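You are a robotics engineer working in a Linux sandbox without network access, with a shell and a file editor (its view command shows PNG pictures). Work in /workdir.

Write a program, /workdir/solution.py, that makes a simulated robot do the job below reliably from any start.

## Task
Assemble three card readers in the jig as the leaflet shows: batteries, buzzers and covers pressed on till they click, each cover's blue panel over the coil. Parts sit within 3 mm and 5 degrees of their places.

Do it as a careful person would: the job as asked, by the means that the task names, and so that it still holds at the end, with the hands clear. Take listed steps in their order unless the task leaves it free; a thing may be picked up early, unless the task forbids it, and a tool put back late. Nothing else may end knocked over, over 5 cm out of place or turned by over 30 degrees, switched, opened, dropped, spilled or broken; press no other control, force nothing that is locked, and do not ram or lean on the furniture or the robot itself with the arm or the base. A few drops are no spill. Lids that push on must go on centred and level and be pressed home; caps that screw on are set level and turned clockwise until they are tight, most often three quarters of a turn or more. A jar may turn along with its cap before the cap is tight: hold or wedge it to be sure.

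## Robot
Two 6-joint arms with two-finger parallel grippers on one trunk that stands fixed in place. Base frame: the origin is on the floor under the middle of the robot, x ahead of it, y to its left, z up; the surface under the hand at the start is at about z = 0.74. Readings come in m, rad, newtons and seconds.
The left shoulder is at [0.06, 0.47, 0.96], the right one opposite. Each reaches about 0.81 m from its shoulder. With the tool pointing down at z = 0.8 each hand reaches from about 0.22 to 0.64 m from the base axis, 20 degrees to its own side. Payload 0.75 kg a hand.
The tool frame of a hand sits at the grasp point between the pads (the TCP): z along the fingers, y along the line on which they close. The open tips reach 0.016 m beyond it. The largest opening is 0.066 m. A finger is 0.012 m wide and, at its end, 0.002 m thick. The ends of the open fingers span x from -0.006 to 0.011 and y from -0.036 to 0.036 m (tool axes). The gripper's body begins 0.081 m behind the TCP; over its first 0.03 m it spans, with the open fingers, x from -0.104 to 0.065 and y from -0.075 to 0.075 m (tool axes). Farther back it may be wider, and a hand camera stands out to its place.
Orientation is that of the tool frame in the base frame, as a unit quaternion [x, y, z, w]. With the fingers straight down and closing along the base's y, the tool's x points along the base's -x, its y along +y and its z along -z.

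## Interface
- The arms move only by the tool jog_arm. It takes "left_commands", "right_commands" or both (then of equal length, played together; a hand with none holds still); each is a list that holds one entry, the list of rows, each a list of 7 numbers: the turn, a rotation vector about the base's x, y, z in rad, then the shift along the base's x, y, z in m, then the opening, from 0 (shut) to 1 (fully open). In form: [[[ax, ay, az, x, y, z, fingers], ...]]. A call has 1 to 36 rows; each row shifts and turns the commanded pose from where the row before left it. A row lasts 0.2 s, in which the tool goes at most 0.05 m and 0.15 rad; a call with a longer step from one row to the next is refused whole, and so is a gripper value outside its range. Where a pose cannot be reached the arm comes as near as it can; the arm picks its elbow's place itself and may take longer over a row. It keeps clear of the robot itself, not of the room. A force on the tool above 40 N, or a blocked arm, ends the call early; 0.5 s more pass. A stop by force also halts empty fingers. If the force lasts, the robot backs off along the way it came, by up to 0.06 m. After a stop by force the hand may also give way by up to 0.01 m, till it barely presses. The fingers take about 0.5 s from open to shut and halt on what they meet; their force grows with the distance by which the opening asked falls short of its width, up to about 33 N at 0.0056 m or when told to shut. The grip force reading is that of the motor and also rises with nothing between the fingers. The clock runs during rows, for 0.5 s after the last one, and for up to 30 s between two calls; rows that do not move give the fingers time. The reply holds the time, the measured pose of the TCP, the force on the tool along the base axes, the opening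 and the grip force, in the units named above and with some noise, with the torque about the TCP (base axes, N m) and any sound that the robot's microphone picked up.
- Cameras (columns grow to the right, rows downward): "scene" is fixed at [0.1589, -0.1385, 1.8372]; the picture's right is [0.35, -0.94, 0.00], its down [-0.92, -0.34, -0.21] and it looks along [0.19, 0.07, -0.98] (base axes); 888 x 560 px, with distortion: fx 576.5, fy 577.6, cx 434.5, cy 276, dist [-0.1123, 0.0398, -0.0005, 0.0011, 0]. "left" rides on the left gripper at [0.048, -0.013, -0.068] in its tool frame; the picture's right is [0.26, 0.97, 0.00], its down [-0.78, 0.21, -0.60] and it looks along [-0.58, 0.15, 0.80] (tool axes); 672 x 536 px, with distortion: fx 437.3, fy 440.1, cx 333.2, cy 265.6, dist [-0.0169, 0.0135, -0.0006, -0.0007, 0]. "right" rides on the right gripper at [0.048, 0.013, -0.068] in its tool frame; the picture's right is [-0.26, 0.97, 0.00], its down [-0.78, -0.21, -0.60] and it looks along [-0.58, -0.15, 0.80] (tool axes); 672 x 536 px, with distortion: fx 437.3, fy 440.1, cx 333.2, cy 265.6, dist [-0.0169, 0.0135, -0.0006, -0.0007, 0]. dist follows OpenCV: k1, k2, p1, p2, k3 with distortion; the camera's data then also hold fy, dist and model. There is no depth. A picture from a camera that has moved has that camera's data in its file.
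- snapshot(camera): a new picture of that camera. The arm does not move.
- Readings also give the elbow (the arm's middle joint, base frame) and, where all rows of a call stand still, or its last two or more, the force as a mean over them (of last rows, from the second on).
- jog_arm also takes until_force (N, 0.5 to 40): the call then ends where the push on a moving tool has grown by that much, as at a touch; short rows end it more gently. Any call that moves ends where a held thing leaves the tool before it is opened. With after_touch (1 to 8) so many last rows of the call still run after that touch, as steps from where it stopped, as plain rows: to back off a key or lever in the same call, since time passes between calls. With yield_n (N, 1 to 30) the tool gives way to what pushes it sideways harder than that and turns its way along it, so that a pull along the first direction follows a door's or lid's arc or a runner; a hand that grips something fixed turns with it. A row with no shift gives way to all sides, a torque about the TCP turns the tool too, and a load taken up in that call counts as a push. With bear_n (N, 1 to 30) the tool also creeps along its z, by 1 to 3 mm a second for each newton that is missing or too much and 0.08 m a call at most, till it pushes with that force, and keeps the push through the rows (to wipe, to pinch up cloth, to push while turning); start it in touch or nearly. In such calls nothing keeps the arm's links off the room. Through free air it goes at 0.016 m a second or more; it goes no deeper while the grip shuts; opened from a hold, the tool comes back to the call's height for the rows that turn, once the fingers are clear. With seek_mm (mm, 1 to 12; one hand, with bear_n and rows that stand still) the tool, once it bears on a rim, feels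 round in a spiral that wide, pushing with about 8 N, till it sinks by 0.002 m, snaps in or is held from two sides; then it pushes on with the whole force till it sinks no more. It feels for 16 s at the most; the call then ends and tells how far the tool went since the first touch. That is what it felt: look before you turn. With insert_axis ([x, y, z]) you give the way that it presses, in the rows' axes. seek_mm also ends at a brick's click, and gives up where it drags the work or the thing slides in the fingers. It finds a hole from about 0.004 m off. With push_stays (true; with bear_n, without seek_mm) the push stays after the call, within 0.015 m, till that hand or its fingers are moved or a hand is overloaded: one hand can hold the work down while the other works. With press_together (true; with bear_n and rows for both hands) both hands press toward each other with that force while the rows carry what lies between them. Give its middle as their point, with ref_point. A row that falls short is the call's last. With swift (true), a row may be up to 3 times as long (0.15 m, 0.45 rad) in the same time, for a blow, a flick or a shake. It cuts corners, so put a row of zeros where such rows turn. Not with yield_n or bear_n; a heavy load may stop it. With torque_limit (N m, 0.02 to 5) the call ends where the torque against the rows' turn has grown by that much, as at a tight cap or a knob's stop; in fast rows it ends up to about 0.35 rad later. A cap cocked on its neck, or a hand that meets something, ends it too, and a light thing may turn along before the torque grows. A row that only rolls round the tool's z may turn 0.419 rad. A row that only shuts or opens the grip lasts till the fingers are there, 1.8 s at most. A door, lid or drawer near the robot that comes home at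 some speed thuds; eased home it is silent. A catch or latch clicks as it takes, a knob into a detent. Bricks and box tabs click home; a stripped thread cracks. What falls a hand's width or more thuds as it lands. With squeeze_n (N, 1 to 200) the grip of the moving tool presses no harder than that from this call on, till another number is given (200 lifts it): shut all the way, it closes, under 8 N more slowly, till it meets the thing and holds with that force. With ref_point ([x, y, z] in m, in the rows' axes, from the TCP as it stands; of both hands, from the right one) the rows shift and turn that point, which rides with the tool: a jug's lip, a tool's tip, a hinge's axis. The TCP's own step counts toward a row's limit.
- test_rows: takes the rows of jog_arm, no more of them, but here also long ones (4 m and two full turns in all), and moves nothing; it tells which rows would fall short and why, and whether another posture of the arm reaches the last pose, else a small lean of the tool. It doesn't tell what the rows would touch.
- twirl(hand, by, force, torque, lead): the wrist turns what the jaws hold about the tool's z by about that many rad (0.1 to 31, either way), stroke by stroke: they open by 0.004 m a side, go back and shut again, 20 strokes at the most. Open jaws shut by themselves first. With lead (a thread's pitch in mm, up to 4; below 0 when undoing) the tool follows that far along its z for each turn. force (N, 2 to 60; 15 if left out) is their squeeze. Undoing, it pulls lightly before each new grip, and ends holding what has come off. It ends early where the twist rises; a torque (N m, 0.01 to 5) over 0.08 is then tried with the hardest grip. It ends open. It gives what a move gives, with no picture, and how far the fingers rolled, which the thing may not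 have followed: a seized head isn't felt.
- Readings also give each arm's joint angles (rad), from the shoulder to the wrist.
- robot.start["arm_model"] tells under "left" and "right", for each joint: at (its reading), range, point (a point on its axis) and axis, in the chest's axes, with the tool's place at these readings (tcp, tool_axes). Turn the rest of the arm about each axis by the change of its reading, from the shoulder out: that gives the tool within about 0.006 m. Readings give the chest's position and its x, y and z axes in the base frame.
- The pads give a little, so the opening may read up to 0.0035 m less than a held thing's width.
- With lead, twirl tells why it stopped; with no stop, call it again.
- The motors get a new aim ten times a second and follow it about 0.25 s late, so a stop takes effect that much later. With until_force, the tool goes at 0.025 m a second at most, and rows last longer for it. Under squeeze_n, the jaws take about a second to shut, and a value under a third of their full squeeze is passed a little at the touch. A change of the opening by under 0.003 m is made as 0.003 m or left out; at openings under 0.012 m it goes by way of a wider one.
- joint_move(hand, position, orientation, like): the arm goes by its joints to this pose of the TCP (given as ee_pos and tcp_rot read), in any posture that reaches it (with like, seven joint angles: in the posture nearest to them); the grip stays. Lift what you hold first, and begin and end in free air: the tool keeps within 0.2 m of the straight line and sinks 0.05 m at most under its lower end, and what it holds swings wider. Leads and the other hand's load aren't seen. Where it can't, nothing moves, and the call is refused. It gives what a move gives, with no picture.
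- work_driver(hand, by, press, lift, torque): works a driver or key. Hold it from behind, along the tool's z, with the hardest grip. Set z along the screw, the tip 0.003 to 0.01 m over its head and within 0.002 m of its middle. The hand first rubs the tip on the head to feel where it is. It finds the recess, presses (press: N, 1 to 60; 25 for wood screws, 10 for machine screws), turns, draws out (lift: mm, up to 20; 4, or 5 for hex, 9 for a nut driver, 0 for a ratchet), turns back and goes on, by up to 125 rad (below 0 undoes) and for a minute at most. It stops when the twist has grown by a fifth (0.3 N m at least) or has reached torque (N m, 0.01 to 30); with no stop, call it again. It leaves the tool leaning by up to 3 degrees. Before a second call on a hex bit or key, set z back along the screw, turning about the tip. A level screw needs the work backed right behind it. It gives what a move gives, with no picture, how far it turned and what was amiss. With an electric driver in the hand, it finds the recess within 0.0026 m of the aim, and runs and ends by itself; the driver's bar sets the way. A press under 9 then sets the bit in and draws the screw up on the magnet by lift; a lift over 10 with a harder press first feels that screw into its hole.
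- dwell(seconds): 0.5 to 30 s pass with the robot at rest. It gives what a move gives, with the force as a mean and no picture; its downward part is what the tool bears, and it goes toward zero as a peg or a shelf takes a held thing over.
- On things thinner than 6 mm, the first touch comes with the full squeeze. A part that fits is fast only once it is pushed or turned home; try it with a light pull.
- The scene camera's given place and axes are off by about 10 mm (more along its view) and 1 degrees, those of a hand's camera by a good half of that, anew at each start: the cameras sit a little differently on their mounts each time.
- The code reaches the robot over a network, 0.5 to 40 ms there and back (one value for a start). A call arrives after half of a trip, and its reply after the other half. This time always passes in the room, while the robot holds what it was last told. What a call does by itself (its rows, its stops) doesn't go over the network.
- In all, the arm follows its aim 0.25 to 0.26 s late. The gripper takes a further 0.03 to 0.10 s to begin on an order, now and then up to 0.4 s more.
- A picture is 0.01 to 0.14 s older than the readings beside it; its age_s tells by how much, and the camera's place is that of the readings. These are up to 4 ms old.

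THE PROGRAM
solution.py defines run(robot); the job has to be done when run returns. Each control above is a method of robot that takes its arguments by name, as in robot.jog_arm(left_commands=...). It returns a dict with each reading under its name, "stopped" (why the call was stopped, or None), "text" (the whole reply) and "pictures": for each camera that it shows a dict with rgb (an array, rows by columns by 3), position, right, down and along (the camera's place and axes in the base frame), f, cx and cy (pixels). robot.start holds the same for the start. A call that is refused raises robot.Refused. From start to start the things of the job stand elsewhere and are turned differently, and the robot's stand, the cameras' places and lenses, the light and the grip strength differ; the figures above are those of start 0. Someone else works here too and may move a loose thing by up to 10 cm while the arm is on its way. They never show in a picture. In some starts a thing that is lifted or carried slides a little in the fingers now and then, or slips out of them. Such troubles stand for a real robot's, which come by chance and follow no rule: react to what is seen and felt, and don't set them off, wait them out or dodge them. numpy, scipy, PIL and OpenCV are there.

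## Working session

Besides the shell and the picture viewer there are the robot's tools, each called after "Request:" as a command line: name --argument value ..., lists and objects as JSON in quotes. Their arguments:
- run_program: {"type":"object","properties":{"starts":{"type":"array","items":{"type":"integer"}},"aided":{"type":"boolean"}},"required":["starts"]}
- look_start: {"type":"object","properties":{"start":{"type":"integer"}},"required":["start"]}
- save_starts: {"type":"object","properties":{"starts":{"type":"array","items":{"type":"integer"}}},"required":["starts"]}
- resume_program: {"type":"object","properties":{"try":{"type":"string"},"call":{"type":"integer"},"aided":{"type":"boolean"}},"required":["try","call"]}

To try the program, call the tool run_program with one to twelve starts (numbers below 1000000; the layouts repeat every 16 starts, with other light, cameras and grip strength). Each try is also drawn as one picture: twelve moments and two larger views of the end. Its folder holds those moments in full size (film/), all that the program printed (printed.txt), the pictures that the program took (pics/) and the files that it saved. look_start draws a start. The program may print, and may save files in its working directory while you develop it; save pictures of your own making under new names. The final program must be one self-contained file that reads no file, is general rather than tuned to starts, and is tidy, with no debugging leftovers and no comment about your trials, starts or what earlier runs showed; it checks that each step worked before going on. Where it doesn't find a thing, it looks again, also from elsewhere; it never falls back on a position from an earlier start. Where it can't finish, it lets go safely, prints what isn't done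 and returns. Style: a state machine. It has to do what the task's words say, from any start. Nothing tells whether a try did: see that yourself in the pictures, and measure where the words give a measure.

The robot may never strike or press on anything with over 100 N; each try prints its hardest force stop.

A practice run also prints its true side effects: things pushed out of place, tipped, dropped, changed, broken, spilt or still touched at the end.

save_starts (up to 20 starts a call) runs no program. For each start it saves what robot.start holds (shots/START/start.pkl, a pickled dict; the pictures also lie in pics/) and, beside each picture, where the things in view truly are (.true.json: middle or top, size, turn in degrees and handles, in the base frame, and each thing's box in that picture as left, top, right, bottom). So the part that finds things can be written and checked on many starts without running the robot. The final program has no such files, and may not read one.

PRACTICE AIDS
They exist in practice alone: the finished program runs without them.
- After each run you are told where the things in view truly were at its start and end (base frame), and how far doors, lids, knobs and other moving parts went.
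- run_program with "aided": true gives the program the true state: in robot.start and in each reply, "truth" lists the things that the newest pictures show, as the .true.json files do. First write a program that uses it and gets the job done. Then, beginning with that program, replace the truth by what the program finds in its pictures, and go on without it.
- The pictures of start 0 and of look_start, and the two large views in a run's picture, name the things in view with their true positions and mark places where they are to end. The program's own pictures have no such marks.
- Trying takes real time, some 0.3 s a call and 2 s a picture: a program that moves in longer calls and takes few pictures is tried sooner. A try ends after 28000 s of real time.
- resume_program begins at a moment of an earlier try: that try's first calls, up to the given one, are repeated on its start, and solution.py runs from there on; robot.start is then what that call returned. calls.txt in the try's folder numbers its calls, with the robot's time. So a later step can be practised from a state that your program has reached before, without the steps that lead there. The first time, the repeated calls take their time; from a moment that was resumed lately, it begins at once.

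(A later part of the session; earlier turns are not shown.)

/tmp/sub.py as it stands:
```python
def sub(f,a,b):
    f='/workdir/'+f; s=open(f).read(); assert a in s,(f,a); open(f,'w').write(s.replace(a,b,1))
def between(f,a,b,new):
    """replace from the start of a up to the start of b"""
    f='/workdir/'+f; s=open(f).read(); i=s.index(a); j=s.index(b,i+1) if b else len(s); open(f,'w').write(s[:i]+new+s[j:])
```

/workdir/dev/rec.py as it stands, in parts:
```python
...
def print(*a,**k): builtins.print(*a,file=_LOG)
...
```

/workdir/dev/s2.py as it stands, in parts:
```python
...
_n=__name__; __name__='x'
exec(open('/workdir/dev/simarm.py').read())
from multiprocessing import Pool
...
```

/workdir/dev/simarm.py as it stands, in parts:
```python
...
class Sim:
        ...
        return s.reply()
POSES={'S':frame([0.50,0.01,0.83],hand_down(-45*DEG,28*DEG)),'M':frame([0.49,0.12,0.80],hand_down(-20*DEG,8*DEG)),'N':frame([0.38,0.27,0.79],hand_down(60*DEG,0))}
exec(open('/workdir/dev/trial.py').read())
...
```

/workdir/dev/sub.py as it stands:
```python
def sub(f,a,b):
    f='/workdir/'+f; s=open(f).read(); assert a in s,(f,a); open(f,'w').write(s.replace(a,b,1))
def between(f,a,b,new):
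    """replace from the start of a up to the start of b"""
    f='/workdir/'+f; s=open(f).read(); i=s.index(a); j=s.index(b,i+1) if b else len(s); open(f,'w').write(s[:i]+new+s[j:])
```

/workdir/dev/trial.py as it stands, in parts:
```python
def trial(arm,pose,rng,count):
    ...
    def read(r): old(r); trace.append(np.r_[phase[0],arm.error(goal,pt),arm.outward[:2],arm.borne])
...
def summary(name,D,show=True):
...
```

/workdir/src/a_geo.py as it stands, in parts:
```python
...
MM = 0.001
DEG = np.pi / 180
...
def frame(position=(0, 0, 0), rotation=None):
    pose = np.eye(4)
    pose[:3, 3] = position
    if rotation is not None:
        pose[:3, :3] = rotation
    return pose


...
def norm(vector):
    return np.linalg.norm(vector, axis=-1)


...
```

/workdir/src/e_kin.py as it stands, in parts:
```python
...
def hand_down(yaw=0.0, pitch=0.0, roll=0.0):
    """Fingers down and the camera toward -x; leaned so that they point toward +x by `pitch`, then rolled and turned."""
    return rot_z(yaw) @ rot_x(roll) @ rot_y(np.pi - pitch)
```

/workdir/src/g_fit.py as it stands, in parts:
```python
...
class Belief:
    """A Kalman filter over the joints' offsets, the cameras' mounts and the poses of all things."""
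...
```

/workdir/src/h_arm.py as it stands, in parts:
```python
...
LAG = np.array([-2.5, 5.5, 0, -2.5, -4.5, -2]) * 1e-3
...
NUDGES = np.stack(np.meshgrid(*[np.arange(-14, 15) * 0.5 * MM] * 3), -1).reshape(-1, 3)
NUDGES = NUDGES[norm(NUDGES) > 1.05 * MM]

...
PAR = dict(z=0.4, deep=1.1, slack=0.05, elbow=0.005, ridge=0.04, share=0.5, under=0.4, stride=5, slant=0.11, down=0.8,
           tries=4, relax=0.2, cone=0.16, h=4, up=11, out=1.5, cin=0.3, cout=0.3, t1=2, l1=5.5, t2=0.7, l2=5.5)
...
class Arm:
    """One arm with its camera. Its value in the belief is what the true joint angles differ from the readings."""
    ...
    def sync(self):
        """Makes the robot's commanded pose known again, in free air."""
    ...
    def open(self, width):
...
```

Request:
run_program --starts '[6,22,38,54]'

```text
start 6: the program ran to its end; ended at 547 s after 631 calls; force stops 0; side effects: none; picture: runs/014_start6/film.png
truly, at the start (base frame, m): reader chassis middle [0.47, 0.144, 0.749], turned 55.0 degrees; reader board middle [0.313, 0.228, 0.756], turned -93.0 degrees; reader chassis middle [0.299, 0.351, 0.749], turned 164.0 degrees; reader board middle [0.313, 0.15, 0.756], turned -88.0 degrees; reader chassis middle [0.421, 0.303, 0.749], turned -7.0 degrees; reader board middle [0.313, 0.072, 0.756], turned -86.0 degrees; battery pack middle [0.321, -0.085, 0.747], turned -140.0 degrees; buzzer middle [0.392, -0.394, 0.747], turned -101.0 degrees; reader cover middle [0.339, -0.336, 0.75], turned -92.0 degrees; battery pack middle [0.341, -0.469, 0.747], turned -46.0 degrees; buzzer middle [0.59, -0.37, 0.747], turned -172.0 degrees; reader cover middle [0.46, -0.385, 0.75], turned -8.0 degrees; battery pack middle [0.31, -0.224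, 0.747], turned -135.0 degrees; buzzer middle [0.26, -0.118, 0.747], turned -178.0 degrees; reader cover middle [0.442, -0.571, 0.75], turned 33.0 degrees; leaflet middle [0.611, -0.088, 0.887], turned -90.0 degrees
truly, at the end (base frame, m): reader chassis middle [0.47, 0.144, 0.749], turned 55.0 degrees; reader board middle [0.313, 0.228, 0.756], turned -93.0 degrees; reader chassis middle [0.299, 0.351, 0.749], turned 164.0 degrees; reader board middle [0.313, 0.15, 0.756], turned -88.0 degrees; reader chassis middle [0.421, 0.303, 0.749], turned -7.0 degrees; reader board middle [0.313, 0.072, 0.756], turned -86.0 degrees; battery pack middle [0.321, -0.085, 0.747], turned -140.0 degrees; buzzer middle [0.392, -0.394, 0.747], turned -101.0 degrees; reader cover middle [0.339, -0.336, 0.75], turned -92.0 degrees; battery pack middle [0.341, -0.469, 0.747], turned -46.0 degrees; buzzer middle [0.59, -0.37, 0.747], turned -172.0 degrees; reader cover middle [0.46, -0.385, 0.75], turned -8.0 degrees; battery pack middle [0.31, -0.224, 0.747], turned -135.0 degrees; buzzer middle [0.26, -0.118, 0.747], turned -178.0 degrees; reader cover middle [0.442, -0.571, 0.75], turned 33.0 degrees; leaflet middle [0.611, -0.088, 0.887], turned -90.0 degrees
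 1.1 -0.1 -0.1 -0.1  0.0]
    lower 9 h-0.7 [-2.9  1.2  0.7 -0.2 -0.4  0.1]
    line [ 0.7  0.7 11.2  0.4  0.4 -0.0]
    lower 2 h0.3 [-0.6 -0.5 -0.3  0.1 -0.1 -0.0]
    lower 4 h0.6 [-0.7  0.9 -0.6 -0.0 -0.2 -0.0]
    lower 0 h0.6 [-0.7  0.9 -0.6 -0.0 -0.2 -0.0]
    lower 0 h0.6 [-0.7  0.9 -0.6 -0.0 -0.2 -0.0]
    lower 0 h0.6 [-0.7  0.9 -0.6 -0.0 -0.2 -0.0]
    lower 8 h-0.2 [ 0.4  0.2  0.2  0.1 -0.1 -0.0]
    line [-1.7  1.6 10.7  0.1  0.3  0.2]
    lower 2 h0.7 [-0.2 -0.2 -0.7  0.0  0.1  0.1]
    lower 0 h0.7 [ 0.0  0.3 -0.7  0.0  0.1  0.1]
    lower 7 h0.1 [-0.3 -0.2 -0.1 -0.1 -0.2  0.1]

start 22: the program ran to its end; ended at 561 s after 641 calls; force stops 0; side effects: none; picture: runs/014_start22/film.png
truly, at the start (base frame, m): reader chassis middle [0.47, 0.144, 0.749], turned 55.0 degrees; reader board middle [0.313, 0.228, 0.756], turned -93.0 degrees; reader chassis middle [0.299, 0.351, 0.749], turned 164.0 degrees; reader board middle [0.313, 0.15, 0.756], turned -88.0 degrees; reader chassis middle [0.421, 0.303, 0.749], turned -7.0 degrees; reader board middle [0.313, 0.072, 0.756], turned -86.0 degrees; battery pack middle [0.321, -0.085, 0.747], turned -140.0 degrees; buzzer middle [0.392, -0.394, 0.747], turned -101.0 degrees; reader cover middle [0.339, -0.336, 0.75], turned -92.0 degrees; battery pack middle [0.341, -0.469, 0.747], turned -46.0 degrees; buzzer middle [0.59, -0.37, 0.747], turned -172.0 degrees; reader cover middle [0.46, -0.385, 0.75], turned -8.0 degrees; battery pack middle [0.31, -0.224, 0.747], turned -135.0 degrees; buzzer middle [0.26, -0.118, 0.747], turned -178.0 degrees; reader cover middle [0.442, -0.571, 0.75], turned 33.0 degrees; leaflet middle [0.611, -0.088, 0.887], turned -90.0 degrees
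truly, at the end (base frame, m): reader chassis middle [0.47, 0.144, 0.749], turned 55.0 degrees; reader board middle [0.313, 0.228, 0.756], turned -93.0 degrees; reader chassis middle [0.299, 0.351, 0.749], turned 164.0 degrees; reader board middle [0.313, 0.15, 0.756], turned -88.0 degrees; reader chassis middle [0.421, 0.303, 0.749], turned -7.0 degrees; reader board middle [0.313, 0.072, 0.756], turned -86.0 degrees; battery pack middle [0.321, -0.085, 0.747], turned -140.0 degrees; buzzer middle [0.392, -0.394, 0.747], turned -101.0 degrees; reader cover middle [0.339, -0.336, 0.75], turned -92.0 degrees; battery pack middle [0.341, -0.469, 0.747], turned -46.0 degrees; buzzer middle [0.59, -0.37, 0.747], turned -172.0 degrees; reader cover middle [0.46, -0.385, 0.75], turned -8.0 degrees; battery pack middle [0.31, -0.224, 0.747], turned -135.0 degrees; buzzer middle [0.26, -0.118, 0.747], turned -178.0 degrees; reader cover middle [0.442, -0.571, 0.75], turned 33.0 degrees; leaflet middle [0.611, -0.088, 0.887], turned -90.0 degrees
  1.0 -0.3 -0.4  0.2]
    lower 0 h-0.4 [-0.2 -0.6  0.4 -0.3 -0.4  0.2]
    lower 10 h-0.1 [-2.5  2.2  0.1 -0.3 -0.4  0.2]
    line [ 1.9 -0.5 10.4  0.0  0.0  0.1]
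    lower 2 h0.2 [-0.2 -0.3 -0.2 -0.1 -0.2  0.1]
    lower 2 h-0.6 [ 0.2 -0.4  0.6 -0.3 -0.5  0.1]
    lower 5 h0.1 [-0.9  0.4 -0.1 -0.4 -0.7  0.1]
    line [-1.4  0.7 10.2  0.0 -0.2 -0.1]
    lower 2 h-0.2 [-0.1 -0.5  0.2 -0.1 -0.2 -0.1]
    lower 0 h0.2 [-0.5 -0.8 -0.2 -0.1 -0.2 -0.1]
    lower 0 h0.2 [-0.5 -0.8 -0.2 -0.1 -0.2 -0.1]
    lower 0 h0.2 [-0.5 -0.8 -0.2 -0.1 -0.2 -0.1]
    lower 6 h-0.7 [ 0.4 -0.5  0.7 -0.3 -0.6  0.0]

start 38: the program ran to its end; ended at 572 s after 634 calls; force stops 0; side effects: none; picture: runs/014_start38/film.png
truly, at the start (base frame, m): reader chassis middle [0.47, 0.144, 0.749], turned 55.0 degrees; reader board middle [0.313, 0.228, 0.756], turned -93.0 degrees; reader chassis middle [0.299, 0.351, 0.749], turned 164.0 degrees; reader board middle [0.313, 0.15, 0.756], turned -88.0 degrees; reader chassis middle [0.421, 0.303, 0.749], turned -7.0 degrees; reader board middle [0.313, 0.072, 0.756], turned -86.0 degrees; battery pack middle [0.321, -0.085, 0.747], turned -140.0 degrees; buzzer middle [0.392, -0.394, 0.747], turned -101.0 degrees; reader cover middle [0.339, -0.336, 0.75], turned -92.0 degrees; battery pack middle [0.341, -0.469, 0.747], turned -46.0 degrees; buzzer middle [0.59, -0.37, 0.747], turned -172.0 degrees; reader cover middle [0.46, -0.385, 0.75], turned -8.0 degrees; battery pack middle [0.31, -0.224, 0.747], turned -135.0 degrees; buzzer middle [0.26, -0.118, 0.747], turned -178.0 degrees; reader cover middle [0.442, -0.571, 0.75], turned 33.0 degrees; leaflet middle [0.611, -0.088, 0.887], turned -90.0 degrees
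truly, at the end (base frame, m): reader chassis middle [0.47, 0.144, 0.749], turned 55.0 degrees; reader board middle [0.313, 0.228, 0.756], turned -93.0 degrees; reader chassis middle [0.299, 0.351, 0.749], turned 164.0 degrees; reader board middle [0.313, 0.15, 0.756], turned -88.0 degrees; reader chassis middle [0.421, 0.303, 0.749], turned -7.0 degrees; reader board middle [0.313, 0.072, 0.756], turned -86.0 degrees; battery pack middle [0.321, -0.085, 0.747], turned -140.0 degrees; buzzer middle [0.392, -0.394, 0.747], turned -101.0 degrees; reader cover middle [0.339, -0.336, 0.75], turned -92.0 degrees; battery pack middle [0.341, -0.469, 0.747], turned -46.0 degrees; buzzer middle [0.59, -0.37, 0.747], turned -172.0 degrees; reader cover middle [0.46, -0.385, 0.75], turned -8.0 degrees; battery pack middle [0.31, -0.224, 0.747], turned -135.0 degrees; buzzer middle [0.26, -0.118, 0.747], turned -178.0 degrees; reader cover middle [0.442, -0.571, 0.75], turned 33.0 degrees; leaflet middle [0.611, -0.088, 0.887], turned -90.0 degrees
6 h0.6 [-1.6  0.8 -0.6 -0.3 -0.5 -0.1]
    line [ 0.6  1.1 10.5  0.2  0.5 -0.3]
    lower 2 h0.1 [-0.6  0.1 -0.1 -0.1  0.0 -0.3]
    lower 5 h-0.8 [-1.6  0.7  0.8 -0.2 -0.2 -0.3]
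    line [ 0.3 -0.5 11.2  0.1  0.3 -0.3]
    lower 2 h-0.6 [ 0.6 -0.5  0.6  0.1  0.3 -0.2]
    lower 4 h0.4 [ 0.5 -0.2 -0.4 -0.0  0.1 -0.2]
    line [-0.9 -0.7 11.2  0.3  0.4 -0.3]
    lower 2 h-0.7 [ 2.1 -0.9  0.7  0.1  0.1 -0.2]
    lower 0 h-0.7 [ 2.1 -0.9  0.7  0.1  0.1 -0.2]
    line [-1.9  0.9 10.5  0.2  0.3  0.0]
    lower 2 h0.7 [-0.0 -0.0 -0.7  0.1  0.2  0.0]
    lower 6 h-0.8 [ 1.1 -0.2  0.8 -0.3 -0.4  0.0]

start 54: the program ran to its end; ended at 545 s after 622 calls; force stops 0; side effects: none; picture: runs/014_start54/film.png
truly, at the start (base frame, m): reader chassis middle [0.47, 0.144, 0.749], turned 55.0 degrees; reader board middle [0.313, 0.228, 0.756], turned -93.0 degrees; reader chassis middle [0.299, 0.351, 0.749], turned 164.0 degrees; reader board middle [0.313, 0.15, 0.756], turned -88.0 degrees; reader chassis middle [0.421, 0.303, 0.749], turned -7.0 degrees; reader board middle [0.313, 0.072, 0.756], turned -86.0 degrees; battery pack middle [0.321, -0.085, 0.747], turned -140.0 degrees; buzzer middle [0.392, -0.394, 0.747], turned -101.0 degrees; reader cover middle [0.339, -0.336, 0.75], turned -92.0 degrees; battery pack middle [0.341, -0.469, 0.747], turned -46.0 degrees; buzzer middle [0.59, -0.37, 0.747], turned -172.0 degrees; reader cover middle [0.46, -0.385, 0.75], turned -8.0 degrees; battery pack middle [0.31, -0.224, 0.747], turned -135.0 degrees; buzzer middle [0.26, -0.118, 0.747], turned -178.0 degrees; reader cover middle [0.442, -0.571, 0.75], turned 33.0 degrees; leaflet middle [0.611, -0.088, 0.887], turned -90.0 degrees
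truly, at the end (base frame, m): reader chassis middle [0.47, 0.144, 0.749], turned 55.0 degrees; reader board middle [0.313, 0.228, 0.756], turned -93.0 degrees; reader chassis middle [0.299, 0.351, 0.749], turned 164.0 degrees; reader board middle [0.313, 0.15, 0.756], turned -88.0 degrees; reader chassis middle [0.373, 0.352, 0.749], turned -7.0 degrees; reader board middle [0.313, 0.072, 0.756], turned -86.0 degrees; battery pack middle [0.321, -0.085, 0.747], turned -140.0 degrees; buzzer middle [0.392, -0.394, 0.747], turned -101.0 degrees; reader cover middle [0.339, -0.336, 0.75], turned -92.0 degrees; battery pack middle [0.341, -0.469, 0.747], turned -46.0 degrees; buzzer middle [0.59, -0.37, 0.747], turned -172.0 degrees; reader cover middle [0.46, -0.385, 0.75], turned -8.0 degrees; battery pack middle [0.31, -0.224, 0.747], turned -135.0 degrees; buzzer middle [0.26, -0.118, 0.747], turned -178.0 degrees; reader cover middle [0.442, -0.571, 0.75], turned 33.0 degrees; leaflet middle [0.611, -0.088, 0.887], turned -90.0 degrees
-0.7 -0.1 -0.4 -0.3]
    line [ 2.3 -0.9  9.9  0.1  0.1 -0.1]
    lower 2 h0.4 [-0.0 -0.6 -0.4  0.1 -0.1 -0.1]
    lower 2 h-1.3 [-0.2 -0.8  1.3 -0.1 -0.3 -0.1]
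    lower 0 h-1.3 [-0.2 -0.8  1.3 -0.1 -0.3 -0.1]
    lower 0 h-1.3 [-0.2 -0.8  1.3 -0.1 -0.3 -0.1]
    lower 4 h0.1 [ 0.1  0.1 -0.1 -0.2 -0.6 -0.0]
    line [-1.6 -0.9 11.3  0.0 -0.2 -0.0]
    lower 2 h-0.9 [ 1.0 -0.4  0.9 -0.1 -0.3  0.0]
    lower 0 h-0.3 [ 0.8 -0.0  0.3 -0.1 -0.3  0.0]
    lower 0 h-0.3 [ 0.8 -0.0  0.3 -0.1 -0.3  0.0]
    lower 0 h-0.3 [ 0.8 -0.0  0.3 -0.1 -0.3  0.0]
    lower 7 h0.5 [ 0.1  0.6 -0.5 -0.0 -0.3  0.0]
```

```bash
cd /workdir && cat > dev/s3.py <<'EOF'
exec(open('/workdir/dev/tools.py').read()); exec(open('/workdir/dev/trial.py').read())
out={}
for f in glob.glob('/workdir/runs/%s_*/out.pkl'%sys.argv[1]):
    for k,v in pickle.load(open(f,'rb')).items(): out.setdefault(k,[]).extend(v)
for k,D in out.items(): summary(str(k),D)
if len(sys.argv)>2:
  for d in out[(sys.argv[2],sys.argv[3])][:int(sys.argv[4])]:
    print()
    t=d['trace']
    for r,s in zip(t,d['steps'][-len(t):]):
        o=r[7:9]; a,aim,q0,q1,s0,s1=s[:36].reshape(6,6)
        print(int(r[0]),np.round([-r[1:3]@o*1e3,(o[0]*r[2]-o[1]*r[1])*1e3,-r[3]*1e3],1),'da %s dq %s slack %s q-a %s'%tuple(np.round(x[[1,2,4]]*1e3,1) for x in (aim-a,q1-q0,s1,q1-aim-LAG)))
EOF
python3 dev/s3.py 014 S A 6
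```

```text
('S', 'A') calls 9.08/13.55 gate 0.90/1.63 rim 0.63/1.24 end 0.92/2.08 lowest 10.2/5.1 yaw 3.0 left>1: 0
('S', 'B') calls 10.42/17.55 gate 0.84/1.55 rim 0.75/1.77 end 0.73/1.34 lowest 7.8/5.3 yaw 2.2 left>1: 0
('S', 'C') calls 11.25/14.70 gate 1.06/1.81 rim 0.96/2.43 end 1.71/4.10 lowest 10.9/6.8 yaw 2.3 left>1: 0
('M', 'A') calls 8.79/13.85 gate 1.06/2.21 rim 0.60/1.42 end 0.94/2.10 lowest 11.2/9.3 yaw 2.6 left>1: 0
('M', 'B') calls 9.92/16.00 gate 0.62/1.14 rim 0.73/1.70 end 0.81/1.77 lowest 8.0/6.4 yaw 2.3 left>1: 0
('M', 'C') calls 9.75/12.85 gate 1.01/1.68 rim 0.81/2.10 end 1.20/2.51 lowest 10.5/8.3 yaw 2.0 left>1: 0
('N', 'A') calls 11.67/15.85 gate 1.08/1.90 rim 0.98/2.37 end 1.91/3.58 lowest 11.2/10.1 yaw 2.5 left>1: 0
('N', 'B') calls 15.17/23.85 gate 0.78/1.45 rim 0.42/0.94 end 0.84/1.67 lowest 8.4/7.2 yaw 2.4 left>1: 0
('N', 'C') calls 9.79/11.85 gate 1.04/1.80 rim 0.50/1.13 end 0.79/2.29 lowest 11.4/10.3 yaw 2.1 left>1: 0

0 [ 0.  -0.2 13.8] da [ 37.    3.2 -31.7] dq [ 35.6  -8.7 -32.8] slack [ 0.1 11.7  6.5] q-a [1.6 1.1 8.9]
0 [-0.1 -0.1 10.9] da [ 3.5  2.1 -5.6] dq [ 4.7  0.9 -4. ] slack [0.  4.2 6.5] q-a [ 2.8 -0.1 10.6]
2 [0.3 0.4 9.5] da [ 2.8  1.8 -4.6] dq [ 3.2  0.3 -4.7] slack [0.5 0.8 6.5] q-a [ 3.2 -1.5 10.5]
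2 [0.3 0.2 7.2] da [ 3.4 -1.3 -2.2] dq [ 4.  -0.1 -2.3] slack [0.  1.5 6.5] q-a [ 3.7 -0.3 10.4]
2 [0.4 0.3 6.6] da [ 2.8 -1.8 -1. ] dq [ 0.7  1.2 -3.2] slack [0.4 1.9 6.5] q-a [1.7 2.6 8.2]
2 [-0.1  0.   3.7] da [ 3.4 -4.7  1.3] dq [ 4.8 -0.3 -0.2] slack [0.  7.  2.9] q-a [3.1 7.  6.7]
2 [0.2 0.1 3. ] da [ 3.6  2.  -5.6] dq [ 1.5  0.1 -2.8] slack [0.  3.4 6.5] q-a [1.  5.1 9.5]
2 [0.1 0.4 1. ] da [ 3.5 -1.4 -2.1] dq [ 3.5 -0.  -2.1] slack [1.5 5.8 6.5] q-a [1.  6.4 9.5]
2 [-0.2  0.3 -2.2] da [ 3.6 -1.5 -2. ] dq [ 5.5 -0.4 -2. ] slack [0.6 7.4 6.5] q-a [2.9 7.5 9.6]

0 [-0.4  0.6 12.1] da [ 33.4  11.8 -36.8] dq [ 35.4  -2.4 -36.4] slack [0.2 9.5 5.3] q-a [2.6 5.3 3.7]
1 [-1.1 -0.1 10. ] da [ 2.8  1.8 -4.6] dq [3.5 0.6 0.4] slack [2.  7.8 4.3] q-a [3.3 4.1 8.7]
1 [ 0.7  0.  13.7] da [-2.1 -1.9  4. ] dq [ -0.7 -10.7   7.6] slack [ 0.  11.3  1.4] q-a [ 4.7 -4.6 12.3]
1 [-0.  -0.  10.7] da [ 3.5 -4.8  1.4] dq [ 4.3  0.8 -0.4] slack [1.  9.9 2.7] q-a [ 5.5  0.9 10.6]
2 [ 1.1  0.2 10.2] da [ 4.9  3.1 -8. ] dq [ 1.8  0.3 -7.5] slack [1.4 3.4 6.5] q-a [ 2.4 -1.9 11.1]
2 [-0.   0.   5.4] da [ 4.2 -4.4  0.3] dq [ 7.6 -0.   0.3] slack [0.  6.1 6.1] q-a [ 5.8  2.5 11.2]
2 [0.  0.  4.8] da [ 3.4 -1.2 -2.2] dq [ 1.2 -0.2 -0.6] slack [1.6 9.1 6.2] q-a [ 3.6  3.5 12.8]
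2 [ 0.4 -0.1  2.5] da [ 5.5 -3.3 -2.2] dq [ 4.3  0.2 -5.5] slack [0.4 9.6 6.5] q-a [2.4 7.  9.5]
2 [ 0.4 -0.1  1. ] da [ 3.5 -1.5 -2.1] dq [ 2.7 -0.1 -1.4] slack [0.  9.1 6.5] q-a [ 1.6  8.3 10.1]
2 [ 0.2 -0.1 -0.9] da [ 1.5  0.6 -2.1] dq [ 3.1  0.4 -1.9] slack [0.  7.1 6.5] q-a [ 3.1  8.1 10.3]

0 [ 0.5  0.5 14.5] da [ 28.2  33.7 -53.5] dq [ 26.5  20.2 -49. ] slack [0.6 0.  6.5] q-a [ 1.8 -1.2 10.1]
0 [ 0.3 -1.1 11.9] da [ 3.7  0.1 -4. ] dq [ 2.9  3.8 -7.3] slack [0.  0.  6.5] q-a [0.9 2.5 6.7]
2 [ 0.3 -1.4  9.2] da [ 3.3 -2.7 -0.4] dq [ 4.4  0.9 -1.3] slack [0.2 4.2 5.1] q-a [2.  6.1 5.8]
2 [-0.  -0.9  7.4] da [ 2.9 -5.4  2.7] dq [ 2.9 -0.1 -0.1] slack [ 1.2 10.   2.6] q-a [ 2.1 11.4  3. ]
2 [-0.8  0.5  4.3] da [ 5.5 -7.   1.5] dq [5.  0.1 0.1] slack [ 0.9 15.   1.4] q-a [ 1.5 18.5  1.7]
2 [-0.3  0.6  1.8] da [ 6.1 -2.6 -3.5] dq [ 6.6 -4.3 -0.2] slack [ 0.4 15.   4.1] q-a [ 2.1 16.8  5. ]
2 [-0.3  0.7 -0.1] da [ 3.6 -1.4 -2.1] dq [ 4.  -1.7 -0.2] slack [ 0.  15.   6.4] q-a [ 2.5 16.4  6.9]

0 [ 1.1  0.4 12.4] da [ 39.7  18.2 -49.5] dq [ 40.5   0.3 -44. ] slack [0.  0.  6.5] q-a [ 6.4 -1.9  4.7]
0 [ 0.3  0.6 10.7] da [-0.   3.6 -3.6] dq [ 0.3  4.8 -3.3] slack [2.1 0.  6.5] q-a [ 6.7 -0.8  5.1]
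2 [ 1.   0.6 11.1] da [ 5.3 -3.  -2.4] dq [ 1.7  0.1 -3.8] slack [0.  0.1 6.5] q-a [3.1 2.3 3.7]
2 [0.1 0.  8. ] da [ 3.2 -4.3  1. ] dq [4.4 0.7 0.1] slack [0.8 5.8 5.7] q-a [4.3 7.3 2.7]
2 [-0.3 -0.2  5.7] da [ 3.6 -1.5 -2.1] dq [ 3.9 -0.5  0.1] slack [0.  8.5 5.4] q-a [4.6 8.3 4.9]
2 [-0.2 -0.3  3.9] da [ 3.8  1.7 -5.4] dq [ 3.2  0.3 -3.2] slack [1.  9.3 6.5] q-a [4.  6.9 7.1]
2 [ 0.2 -0.1  1.7] da [ 4.3 -1.2 -3.1] dq [ 4.5 -0.4 -5. ] slack [0.  8.3 6.5] q-a [4.1 7.7 5.2]
2 [ 0.1 -0.   0.3] da [ 3.4 -1.2 -2.2] dq [ 2.1  0.5 -1.6] slack [0.  9.  6.5] q-a [2.9 9.5 5.9]

0 [-0.4  1.5 11.9] da [ 24.3  43.  -58.7] dq [ 24.7  27.5 -52.6] slack [1.2 0.4 6.5] q-a [1.8 7.8 0.6]
1 [ 0.3  0.1 13.9] da [ 4.6 -8.   3.4] dq [  4.4 -14.8  10.5] slack [ 0.2 11.8  1.4] q-a [1.7 1.  7.7]
1 [-0.6  0.2 10. ] da [ 5.5 -7.   1.5] dq [ 6.1  0.1 -0. ] slack [0.  9.2 3.8] q-a [2.2 8.2 6.2]
2 [0.7 0.  9.6] da [ 2.8  5.2 -8.1] dq [ 1.7  0.3 -8.1] slack [0.  0.7 6.5] q-a [1.1 3.3 6.1]
2 [-0.2  0.2  5.4] da [ 3.5 -4.9  1.5] dq [ 6.7 -0.3 -0. ] slack [0.  7.3 3.4] q-a [4.3 7.9 4.7]
2 [-0.2  0.1  4.2] da [ 3.5  2.1 -5.7] dq [ 2.1  0.2 -1.9] slack [0.  4.5 6.4] q-a [2.9 6.  8.4]
2 [-0.1  0.1  1.7] da [ 3.6 -1.5 -2. ] dq [ 4.6 -0.  -3.8] slack [1.2 7.9 6.5] q-a [3.9 7.5 6.7]
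2 [-0.2  0.1  1.2] da [ 3.6 -1.5 -2. ] dq [ 0.5  0.6 -1. ] slack [1.1 9.9 6.5] q-a [0.8 9.6 7.8]
2 [-0.9  0.  -2.6] da [ 2.8 -1.8 -1. ] dq [ 6.3 -0.7  0. ] slack [ 0.  12.7  6.5] q-a [ 4.3 10.8  8.8]

0 [ 0.5 -0.8 13.3] da [ 37.6  13.7 -42.8] dq [ 34.    2.4 -43. ] slack [0.  0.  6.5] q-a [2.2 2.6 3.8]
0 [ 0.2 -1.2 11.5] da [ 2.   1.4 -3.4] dq [ 0.5  5.6 -6.8] slack [0.  0.  6.5] q-a [0.7 6.8 0.4]
2 [ 0.6 -0.4 10.3] da [ 2.7  1.8 -4.5] dq [ 2.   1.3 -4.4] slack [0.  0.  6.4] q-a [-0.   6.4  0.5]
2 [-0.2 -0.2  7.2] da [ 2.8 -1.9 -0.9] dq [4.5 0.3 0.5] slack [0.1 4.6 5.1] q-a [1.7 8.6 1.9]
2 [ 0.6 -0.2  7.4] da [ 2.7  1.8 -4.5] dq [ 0.2  0.3 -4.7] slack [0.6 2.1 6.5] q-a [-0.9  7.1  1.7]
2 [-0.5 -0.2  2.6] da [ 4.3 -4.7  0.4] dq [ 7.3  0.3 -0. ] slack [0.  6.7 5.9] q-a [ 2.2 12.   1.3]
2 [-0.7 -0.   0.7] da [ 3.5 -1.4 -2.1] dq [ 3.2 -0.4 -0.5] slack [0.  8.2 6. ] q-a [ 2.  13.   2.9]
```

```bash
cd /workdir && python3 dev/s3.py 014 N A 4 | tail -n +10 | cut -c1-130
```

```text
0 [ 1.5  1.  16.7] da [ 40.3  25.3 -55.4] dq [ 37.4   9.7 -45.3] slack [0.5 0.1 6.5] q-a [-2.3 -1.1  7.8]
0 [ 0.7  1.  14.2] da [ 5.2 -4.6 -0.6] dq [ 5.6  1.  -1.7] slack [0.2 7.  6. ] q-a [-1.9  4.6  6.7]
0 [ 0.4 -0.4 11.3] da [ 4.5 -1.2 -3.2] dq [ 7.3 -0.4 -3.5] slack [0.4 8.6 6.2] q-a [1.  5.5 6.4]
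2 [-0.1 -0.6 10.2] da [ 4.3  1.2 -5.5] dq [ 4.  -0.4 -5. ] slack [1.4 7.4 6.5] q-a [0.6 4.  6.9]
2 [-0.   0.6  8.6] da [ 5.6 -1.1 -4.5] dq [ 3.9  0.2 -3.5] slack [ 2.4 10.5  6.5] q-a [-1.1  5.3  7.9]
2 [-0.5  0.8  5. ] da [ 7.9 -5.1 -2.8] dq [ 9.2 -0.5 -3.5] slack [ 0.1 15.   6.5] q-a [0.1 9.9 7.2]
2 [0.2 0.2 3.6] da [ 4.5  0.8 -5.3] dq [ 3.3  0.1 -6.1] slack [ 0.  11.8  6.5] q-a [-1.1  9.3  6.4]
2 [0.2 0.1 0.9] da [ 4.6 -1.6 -3. ] dq [ 6.8 -0.1 -4.9] slack [ 0.2 13.8  6.4] q-a [ 1.2 10.7  4.6]
2 [0.6 0.1 0.7] da [ 2.8 -0.6 -2.2] dq [ 0.5  0.1 -2.3] slack [ 1.7 15.   6.5] q-a [-1.1 11.4  4.5]

0 [ 1.8 -0.6 15.7] da [ 41.   35.2 -61.2] dq [ 40.3  21.8 -64. ] slack [0.2 0.  6.5] q-a [-0.6  0.2  2.9]
0 [ 1.1 -0.6 14.2] da [ 4.6 -3.2 -1.3] dq [ 3.7  0.6 -0.4] slack [0.  3.6 6.5] q-a [-1.5  4.   3.8]
0 [ 1.2 -0.2 12.7] da [ 4.6 -3.3 -1.3] dq [ 3.9 -0.2 -2.9] slack [2.5 7.1 6.3] q-a [-2.2  7.1  2.2]
0 [ 0.2  0.4 10.1] da [ 5.6 -5.1 -0.6] dq [ 7.2 -0.2  0.1] slack [ 0.  12.6  5.9] q-a [-0.6 12.   2.9]
2 [0.4 0.5 8.5] da [ 5.6 -0.7 -5. ] dq [ 5.1 -0.2 -5.1] slack [ 0.  13.6  6.5] q-a [-1.2 12.5  2.8]
2 [0.5 0.7 7.3] da [ 3.3 -1.1 -2.2] dq [ 3.4 -0.5 -1.9] slack [ 1.6 14.2  6.4] q-a [-1.1 13.1  3. ]
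2 [0.7 0.3 7.3] da [-2.4  1.8  0.5] dq [ 0.1 -0.3 -0.2] slack [ 3.2 14.3  4.6] q-a [ 1.4 10.9  2.3]
2 [ 0.3 -0.2  7.3] da [-6.1 -0.7  6.8] dq [ 0.1 -0.1  1.9] slack [ 6.5 14.2  0. ] q-a [ 7.6 11.5 -2.7]
2 [ 1.1 -0.2  7.4] da [ 9.6 -0.8 -8.8] dq [ 0.3 -0.9 -1.7] slack [ 0.2 13.3  6.5] q-a [-1.8 11.3  4.5]
2 [ 0.8 -0.1  5.5] da [ 3.7 -1.9 -1.8] dq [ 5.4 -0.3 -2.1] slack [ 1.6 15.   6. ] q-a [-0.1 12.9  4.3]
2 [ 1.  -0.1  5.5] da [-2.6  0.   2.6] dq [ 0.6 -1.1  0.4] slack [ 4.1 13.4  3.6] q-a [ 3.1 11.7  2.1]
2 [ 1.1 -0.2  4.9] da [ 6.1 -1.6 -4.6] dq [ 1.9 -0.7 -0.4] slack [ 0.  15.   6.5] q-a [-1.1 12.6  6.3]
2 [ 2.1 -0.2  4.5] da [ 2.6 -0.1 -2.6] dq [ 1.1  0.  -5.2] slack [ 1.6 14.   6.5] q-a [-2.7 12.7  3.6]
2 [ 2.2 -0.3  4. ] da [ 0.2 -0.4  0.2] dq [ 1.5 -0.1 -1.5] slack [ 0.8 14.1  5.6] q-a [-1.4 13.   1.9]
2 [ 2.2 -0.3  2.6] da [ 5.5 -0.5 -5. ] dq [ 3.9 -0.6 -1.7] slack [ 0.8 14.6  6.4] q-a [-3.  12.9  5.2]
2 [ 2.2 -0.4 -0.3] da [ 5.5 -0.6 -5. ] dq [ 8.2 -1.2 -4.1] slack [ 0.  15.   6.5] q-a [-0.3 12.3  6.1]

0 [ 1.4  0.4 16. ] da [ 24.6  39.9 -49.4] dq [ 21.3  29.5 -52.2] slack [0.3 0.  6.5] q-a [-3.   3.1  1.1]
0 [ 0.6 -0.  13.8] da [ 4.9 -4.1 -0.9] dq [ 5.5  0.2 -0.4] slack [0.6 4.6 6.5] q-a [-2.4  7.3  1.6]
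0 [ 0.4 -0.2 11.3] da [ 4.9 -1.9 -3. ] dq [ 6.3  0.  -3.5] slack [0.  6.3 6.5] q-a [-1.   9.3  1.1]
2 [ 0.3 -0.5 10.3] da [ 4.2 -0.7 -3.5] dq [ 2.7  0.6 -3.5] slack [0.  7.1 6.5] q-a [-2.5 10.6  1.1]
2 [-0.2 -0.6  8. ] da [ 5.6 -3.2 -2.5] dq [ 6.2 -0.2 -1.5] slack [ 0.  11.8  6.5] q-a [-2.  13.6  2. ]
2 [ 0.2 -0.5  6.9] da [ 3.9 -0.2 -3.7] dq [ 3.5 -1.4 -1.9] slack [ 0.9 11.6  6.5] q-a [-2.4 12.4  3.9]
2 [0.6 0.5 4.7] da [ 5.6 -3.2 -2.4] dq [ 5.6  0.1 -6.3] slack [ 0.  13.6  6.5] q-a [-2.4 15.7 -0.1]
2 [0.7 0.4 3.8] da [ 2.1 -1.5 -0.6] dq [ 2.6 -0.8 -0.6] slack [ 1.2 15.   5.7] q-a [-1.9 16.4 -0. ]
2 [1.  0.3 2. ] da [ 5.   0.1 -5.1] dq [ 5.1 -1.  -3.5] slack [ 1.2 15.   6.5] q-a [-1.8 15.3  1.5]
2 [ 1.2  0.5 -0.3] da [ 5.  0. -5.] dq [ 5.9 -0.1 -5.1] slack [ 0.  15.   6.1] q-a [-0.9 15.2  1.4]

0 [ 2.6  1.4 15.9] da [ 63.2  21.8 -70.1] dq [ 67.2   1.8 -66.4] slack [0.5 0.  5.9] q-a [-0.1 -1.6  2.4]
0 [ 2.   0.1 13.6] da [ 5.7 -5.1 -0.6] dq [ 6.4 -0.6 -0.4] slack [0.  3.9 6.1] q-a [0.6 3.  2.6]
0 [ 1.3 -0.3 11.7] da [ 5.  -3.9 -1. ] dq [ 4.6  0.6 -1.4] slack [ 1.8 10.7  5.8] q-a [0.2 7.5 2.2]
2 [ 1.  -0.8  9.9] da [ 6.7 -4.7 -2. ] dq [ 5.   0.3 -1.9] slack [ 1.5 14.4  6.4] q-a [-1.4 12.5  2.3]
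2 [1.  0.1 9.9] da [-2.5 -0.1  2.7] dq [ 0.2 -0.  -0.1] slack [ 4.3 13.9  3.8] q-a [ 1.3 12.6 -0.5]
2 [ 0.7  0.1 10. ] da [-4.7 -0.9  5.6] dq [-0.1 -0.3  1.9] slack [ 7.3 14.4  0.1] q-a [ 5.9 13.2 -4.2]
2 [ 0.1  0.2 10.1] da [-2.5 -0.2  2.7] dq [-0.1 -0.3  3.7] slack [10.5 13.9  0. ] q-a [ 8.3 13.1 -3.2]
2 [ 0.2  0.2 10.2] da [ 4.3 -0.6 -3.7] dq [-0.1 -0.2 -0. ] slack [ 7.3 12.9  4.5] q-a [ 3.9 13.5  0.4]
2 [ 0.4  0.2 10.3] da [ 3.2 -1.  -2.2] dq [ 0.3 -0.9  0.6] slack [ 2.7 15.   6.5] q-a [ 1.  13.5  3.2]
2 [ 0.8  0.2 10.1] da [-2.5  2.   0.5] dq [ 1.  -0.9 -0.8] slack [ 5.3 13.1  6.4] q-a [ 4.5 10.7  1.9]
2 [ 1.   0.2 10.1] da [ 0.3 -0.6  0.2] dq [-0.4  0.5 -1.7] slack [ 3.3 14.2  4. ] q-a [ 3.7 11.8 -0. ]
2 [ 1.6  0.3 10.1] da [ 5.7 -0.9 -4.8] dq [ 0.1 -0.2 -2.1] slack [ 0.  14.3  6.5] q-a [-2.  12.5  2.7]
2 [1.8 0.1 8.2] da [ 4.3 -0.7 -3.6] dq [ 5.5 -0.6 -4.1] slack [ 0.  12.5  6.4] q-a [-0.8 12.6  2.3]
2 [2.2 0.2 7.6] da [ 3.9 -2.2 -1.7] dq [ 2.3 -1.5 -0.4] slack [ 0. 15.  6.] q-a [-2.4 13.4  3.5]
2 [2.3 0.  5.4] da [ 4.  -0.1 -3.8] dq [ 6.2 -0.8 -3.5] slack [ 0.  15.   6.5] q-a [-0.2 12.7  3.9]
2 [ 2.5 -0.   5. ] da [ 2.6  0.1 -2.6] dq [ 1.6 -0.9 -0.5] slack [ 1.6 15.   6.5] q-a [-1.1 11.6  6. ]
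2 [3.2 0.2 5.2] da [-2.5  2.1  0.4] dq [-0.6  0.4 -3.4] slack [ 4.6 15.   4.8] q-a [ 0.8 10.   2.2]
2 [3.5 0.1 5.2] da [ 0.8  0.9 -1.7] dq [ 0.6 -1.2  0.3] slack [ 5.2 10.9  6.5] q-a [0.6 7.9 4.2]
2 [3.5 0.1 4.8] da [ 3.5 -3.8  0.3] dq [ 1.2 -0.4 -0.1] slack [ 0.1 15.   5. ] q-a [-1.7 11.3  3.8]
2 [3.6 0.3 3.8] da [ 2.6  0.  -2.6] dq [ 2.7 -0.  -2.3] slack [ 0.8 14.1  6.5] q-a [-1.6 11.2  4.1]
2 [3.7 0.1 1.9] da [ 5.8 -1.  -4.7] dq [ 4.6  0.4 -4.4] slack [ 0.2 14.   6.5] q-a [-2.7 12.6  4.4]
2 [ 3.6  0.1 -0.9] da [ 4.4 -0.8 -3.5] dq [ 8.2 -1.6 -3. ] slack [ 0.1 15.   6.5] q-a [ 1.1 11.9  5. ]
```

```bash
cd /workdir && python3 - <<'EOF'
exec(open('/workdir/dev/sub.py').read())
sub('src/h_arm.py',"NUDGES = NUDGES[norm(NUDGES) > 1.05 * MM]","NUDGES = NUDGES[NUDGES[:, 2] < -0.7 * MM]")
sub('dev/simarm.py',"'N':frame([0.38,0.27,0.79],hand_down(60*DEG,0))}","'N':frame([0.38,0.27,0.79],hand_down(60*DEG,0)),'O':frame([0.45,0.2,0.79],hand_down(90*DEG,15*DEG))}")
EOF
cat > dev/s4.py <<'EOF'
import sys,itertools
__name__='x'
exec(open('/workdir/dev/simarm.py').read())
from multiprocessing import Pool
base=dict(PAR)
def ev(p):
    PAR.update(base); PAR.update(p); o=[]
    for name,pose in POSES.items():
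        S=Sim(3); arm=Arm(S,'left',Belief()); arm.sync(); rng=np.random.default_rng(3)
        D=[trial(arm,pose,rng,lambda:S.n) for k in range(100)]; o.append(summary(name,D,False))
    return p,np.round(o,2),round(sum(o),2),np.mean([d['n'] for d in D])
import __main__; __main__.ev=ev; ev.__module__='__main__'
with Pool(2) as P:
    for r in P.imap(ev,eval(sys.argv[1])): print(*r,flush=True)
EOF
export OMP_NUM_THREADS=1 OPENBLAS_NUM_THREADS=1; python3 dev/s4.py "[dict(elbow=e,slant=s,l2=l,cin=c) for e in (0.01,0.025,0.05) for s in (0.11,0.2) for l in (3,5.5) for c in (0.3,0.5)]"
```

```text
{'elbow': 0.01, 'slant': 0.11, 'l2': 3, 'cin': 0.3} [1.18 1.03 0.83 0.96] 4.0 9.14
{'elbow': 0.01, 'slant': 0.11, 'l2': 3, 'cin': 0.5} [1.1  1.04 0.95 0.93] 4.02 8.97
{'elbow': 0.01, 'slant': 0.11, 'l2': 5.5, 'cin': 0.3} [1.07 1.15 0.92 0.93] 4.07 9.11
{'elbow': 0.01, 'slant': 0.11, 'l2': 5.5, 'cin': 0.5} [0.97 0.95 1.04 0.94] 3.9 9.03
{'elbow': 0.01, 'slant': 0.2, 'l2': 3, 'cin': 0.3} [1.35 1.11 1.06 0.96] 4.48 9.14
{'elbow': 0.01, 'slant': 0.2, 'l2': 3, 'cin': 0.5} [1.3  1.2  1.19 1.03] 4.71 8.87
{'elbow': 0.01, 'slant': 0.2, 'l2': 5.5, 'cin': 0.3} [1.45 1.11 1.15 0.99] 4.71 9.0
{'elbow': 0.01, 'slant': 0.2, 'l2': 5.5, 'cin': 0.5} [1.33 1.19 1.12 1.02] 4.67 8.94
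{'elbow': 0.025, 'slant': 0.11, 'l2': 3, 'cin': 0.3} [1.   0.96 0.84 1.  ] 3.8 8.97
{'elbow': 0.025, 'slant': 0.11, 'l2': 3, 'cin': 0.5} [1.01 1.01 0.89 0.88] 3.78 8.9
{'elbow': 0.025, 'slant': 0.11, 'l2': 5.5, 'cin': 0.3} [1.29 1.08 1.04 0.89] 4.3 9.0
{'elbow': 0.025, 'slant': 0.11, 'l2': 5.5, 'cin': 0.5} [1.12 0.94 0.91 0.89] 3.86 8.96
{'elbow': 0.025, 'slant': 0.2, 'l2': 3, 'cin': 0.3} [1.34 1.08 1.07 0.9 ] 4.39 9.02
{'elbow': 0.025, 'slant': 0.2, 'l2': 3, 'cin': 0.5} [1.41 1.08 1.11 1.08] 4.68 8.94
{'elbow': 0.025, 'slant': 0.2, 'l2': 5.5, 'cin': 0.3} [1.44 1.22 1.13 0.98] 4.77 8.96
{'elbow': 0.025, 'slant': 0.2, 'l2': 5.5, 'cin': 0.5} [1.26 1.11 1.23 1.01] 4.61 8.92
{'elbow': 0.05, 'slant': 0.11, 'l2': 3, 'cin': 0.3} [1.12 0.93 0.88 0.99] 3.91 9.06
{'elbow': 0.05, 'slant': 0.11, 'l2': 3, 'cin': 0.5} [1.15 1.03 0.88 1.03] 4.09 9.13
{'elbow': 0.05, 'slant': 0.11, 'l2': 5.5, 'cin': 0.3} [0.96 0.92 0.93 1.05] 3.86 8.94
{'elbow': 0.05, 'slant': 0.11, 'l2': 5.5, 'cin': 0.5} [0.94 1.01 0.95 0.98] 3.87 9.14
{'elbow': 0.05, 'slant': 0.2, 'l2': 3, 'cin': 0.3} [1.27 1.2  1.03 1.06] 4.57 9.16
{'elbow': 0.05, 'slant': 0.2, 'l2': 3, 'cin': 0.5} [1.2  1.02 1.   1.07] 4.3 9.03
{'elbow': 0.05, 'slant': 0.2, 'l2': 5.5, 'cin': 0.3} [1.32 1.17 1.08 0.98] 4.54 9.17
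{'elbow': 0.05, 'slant': 0.2, 'l2': 5.5, 'cin': 0.5} [1.26 1.07 0.96 1.04] 4.33 9.12
```

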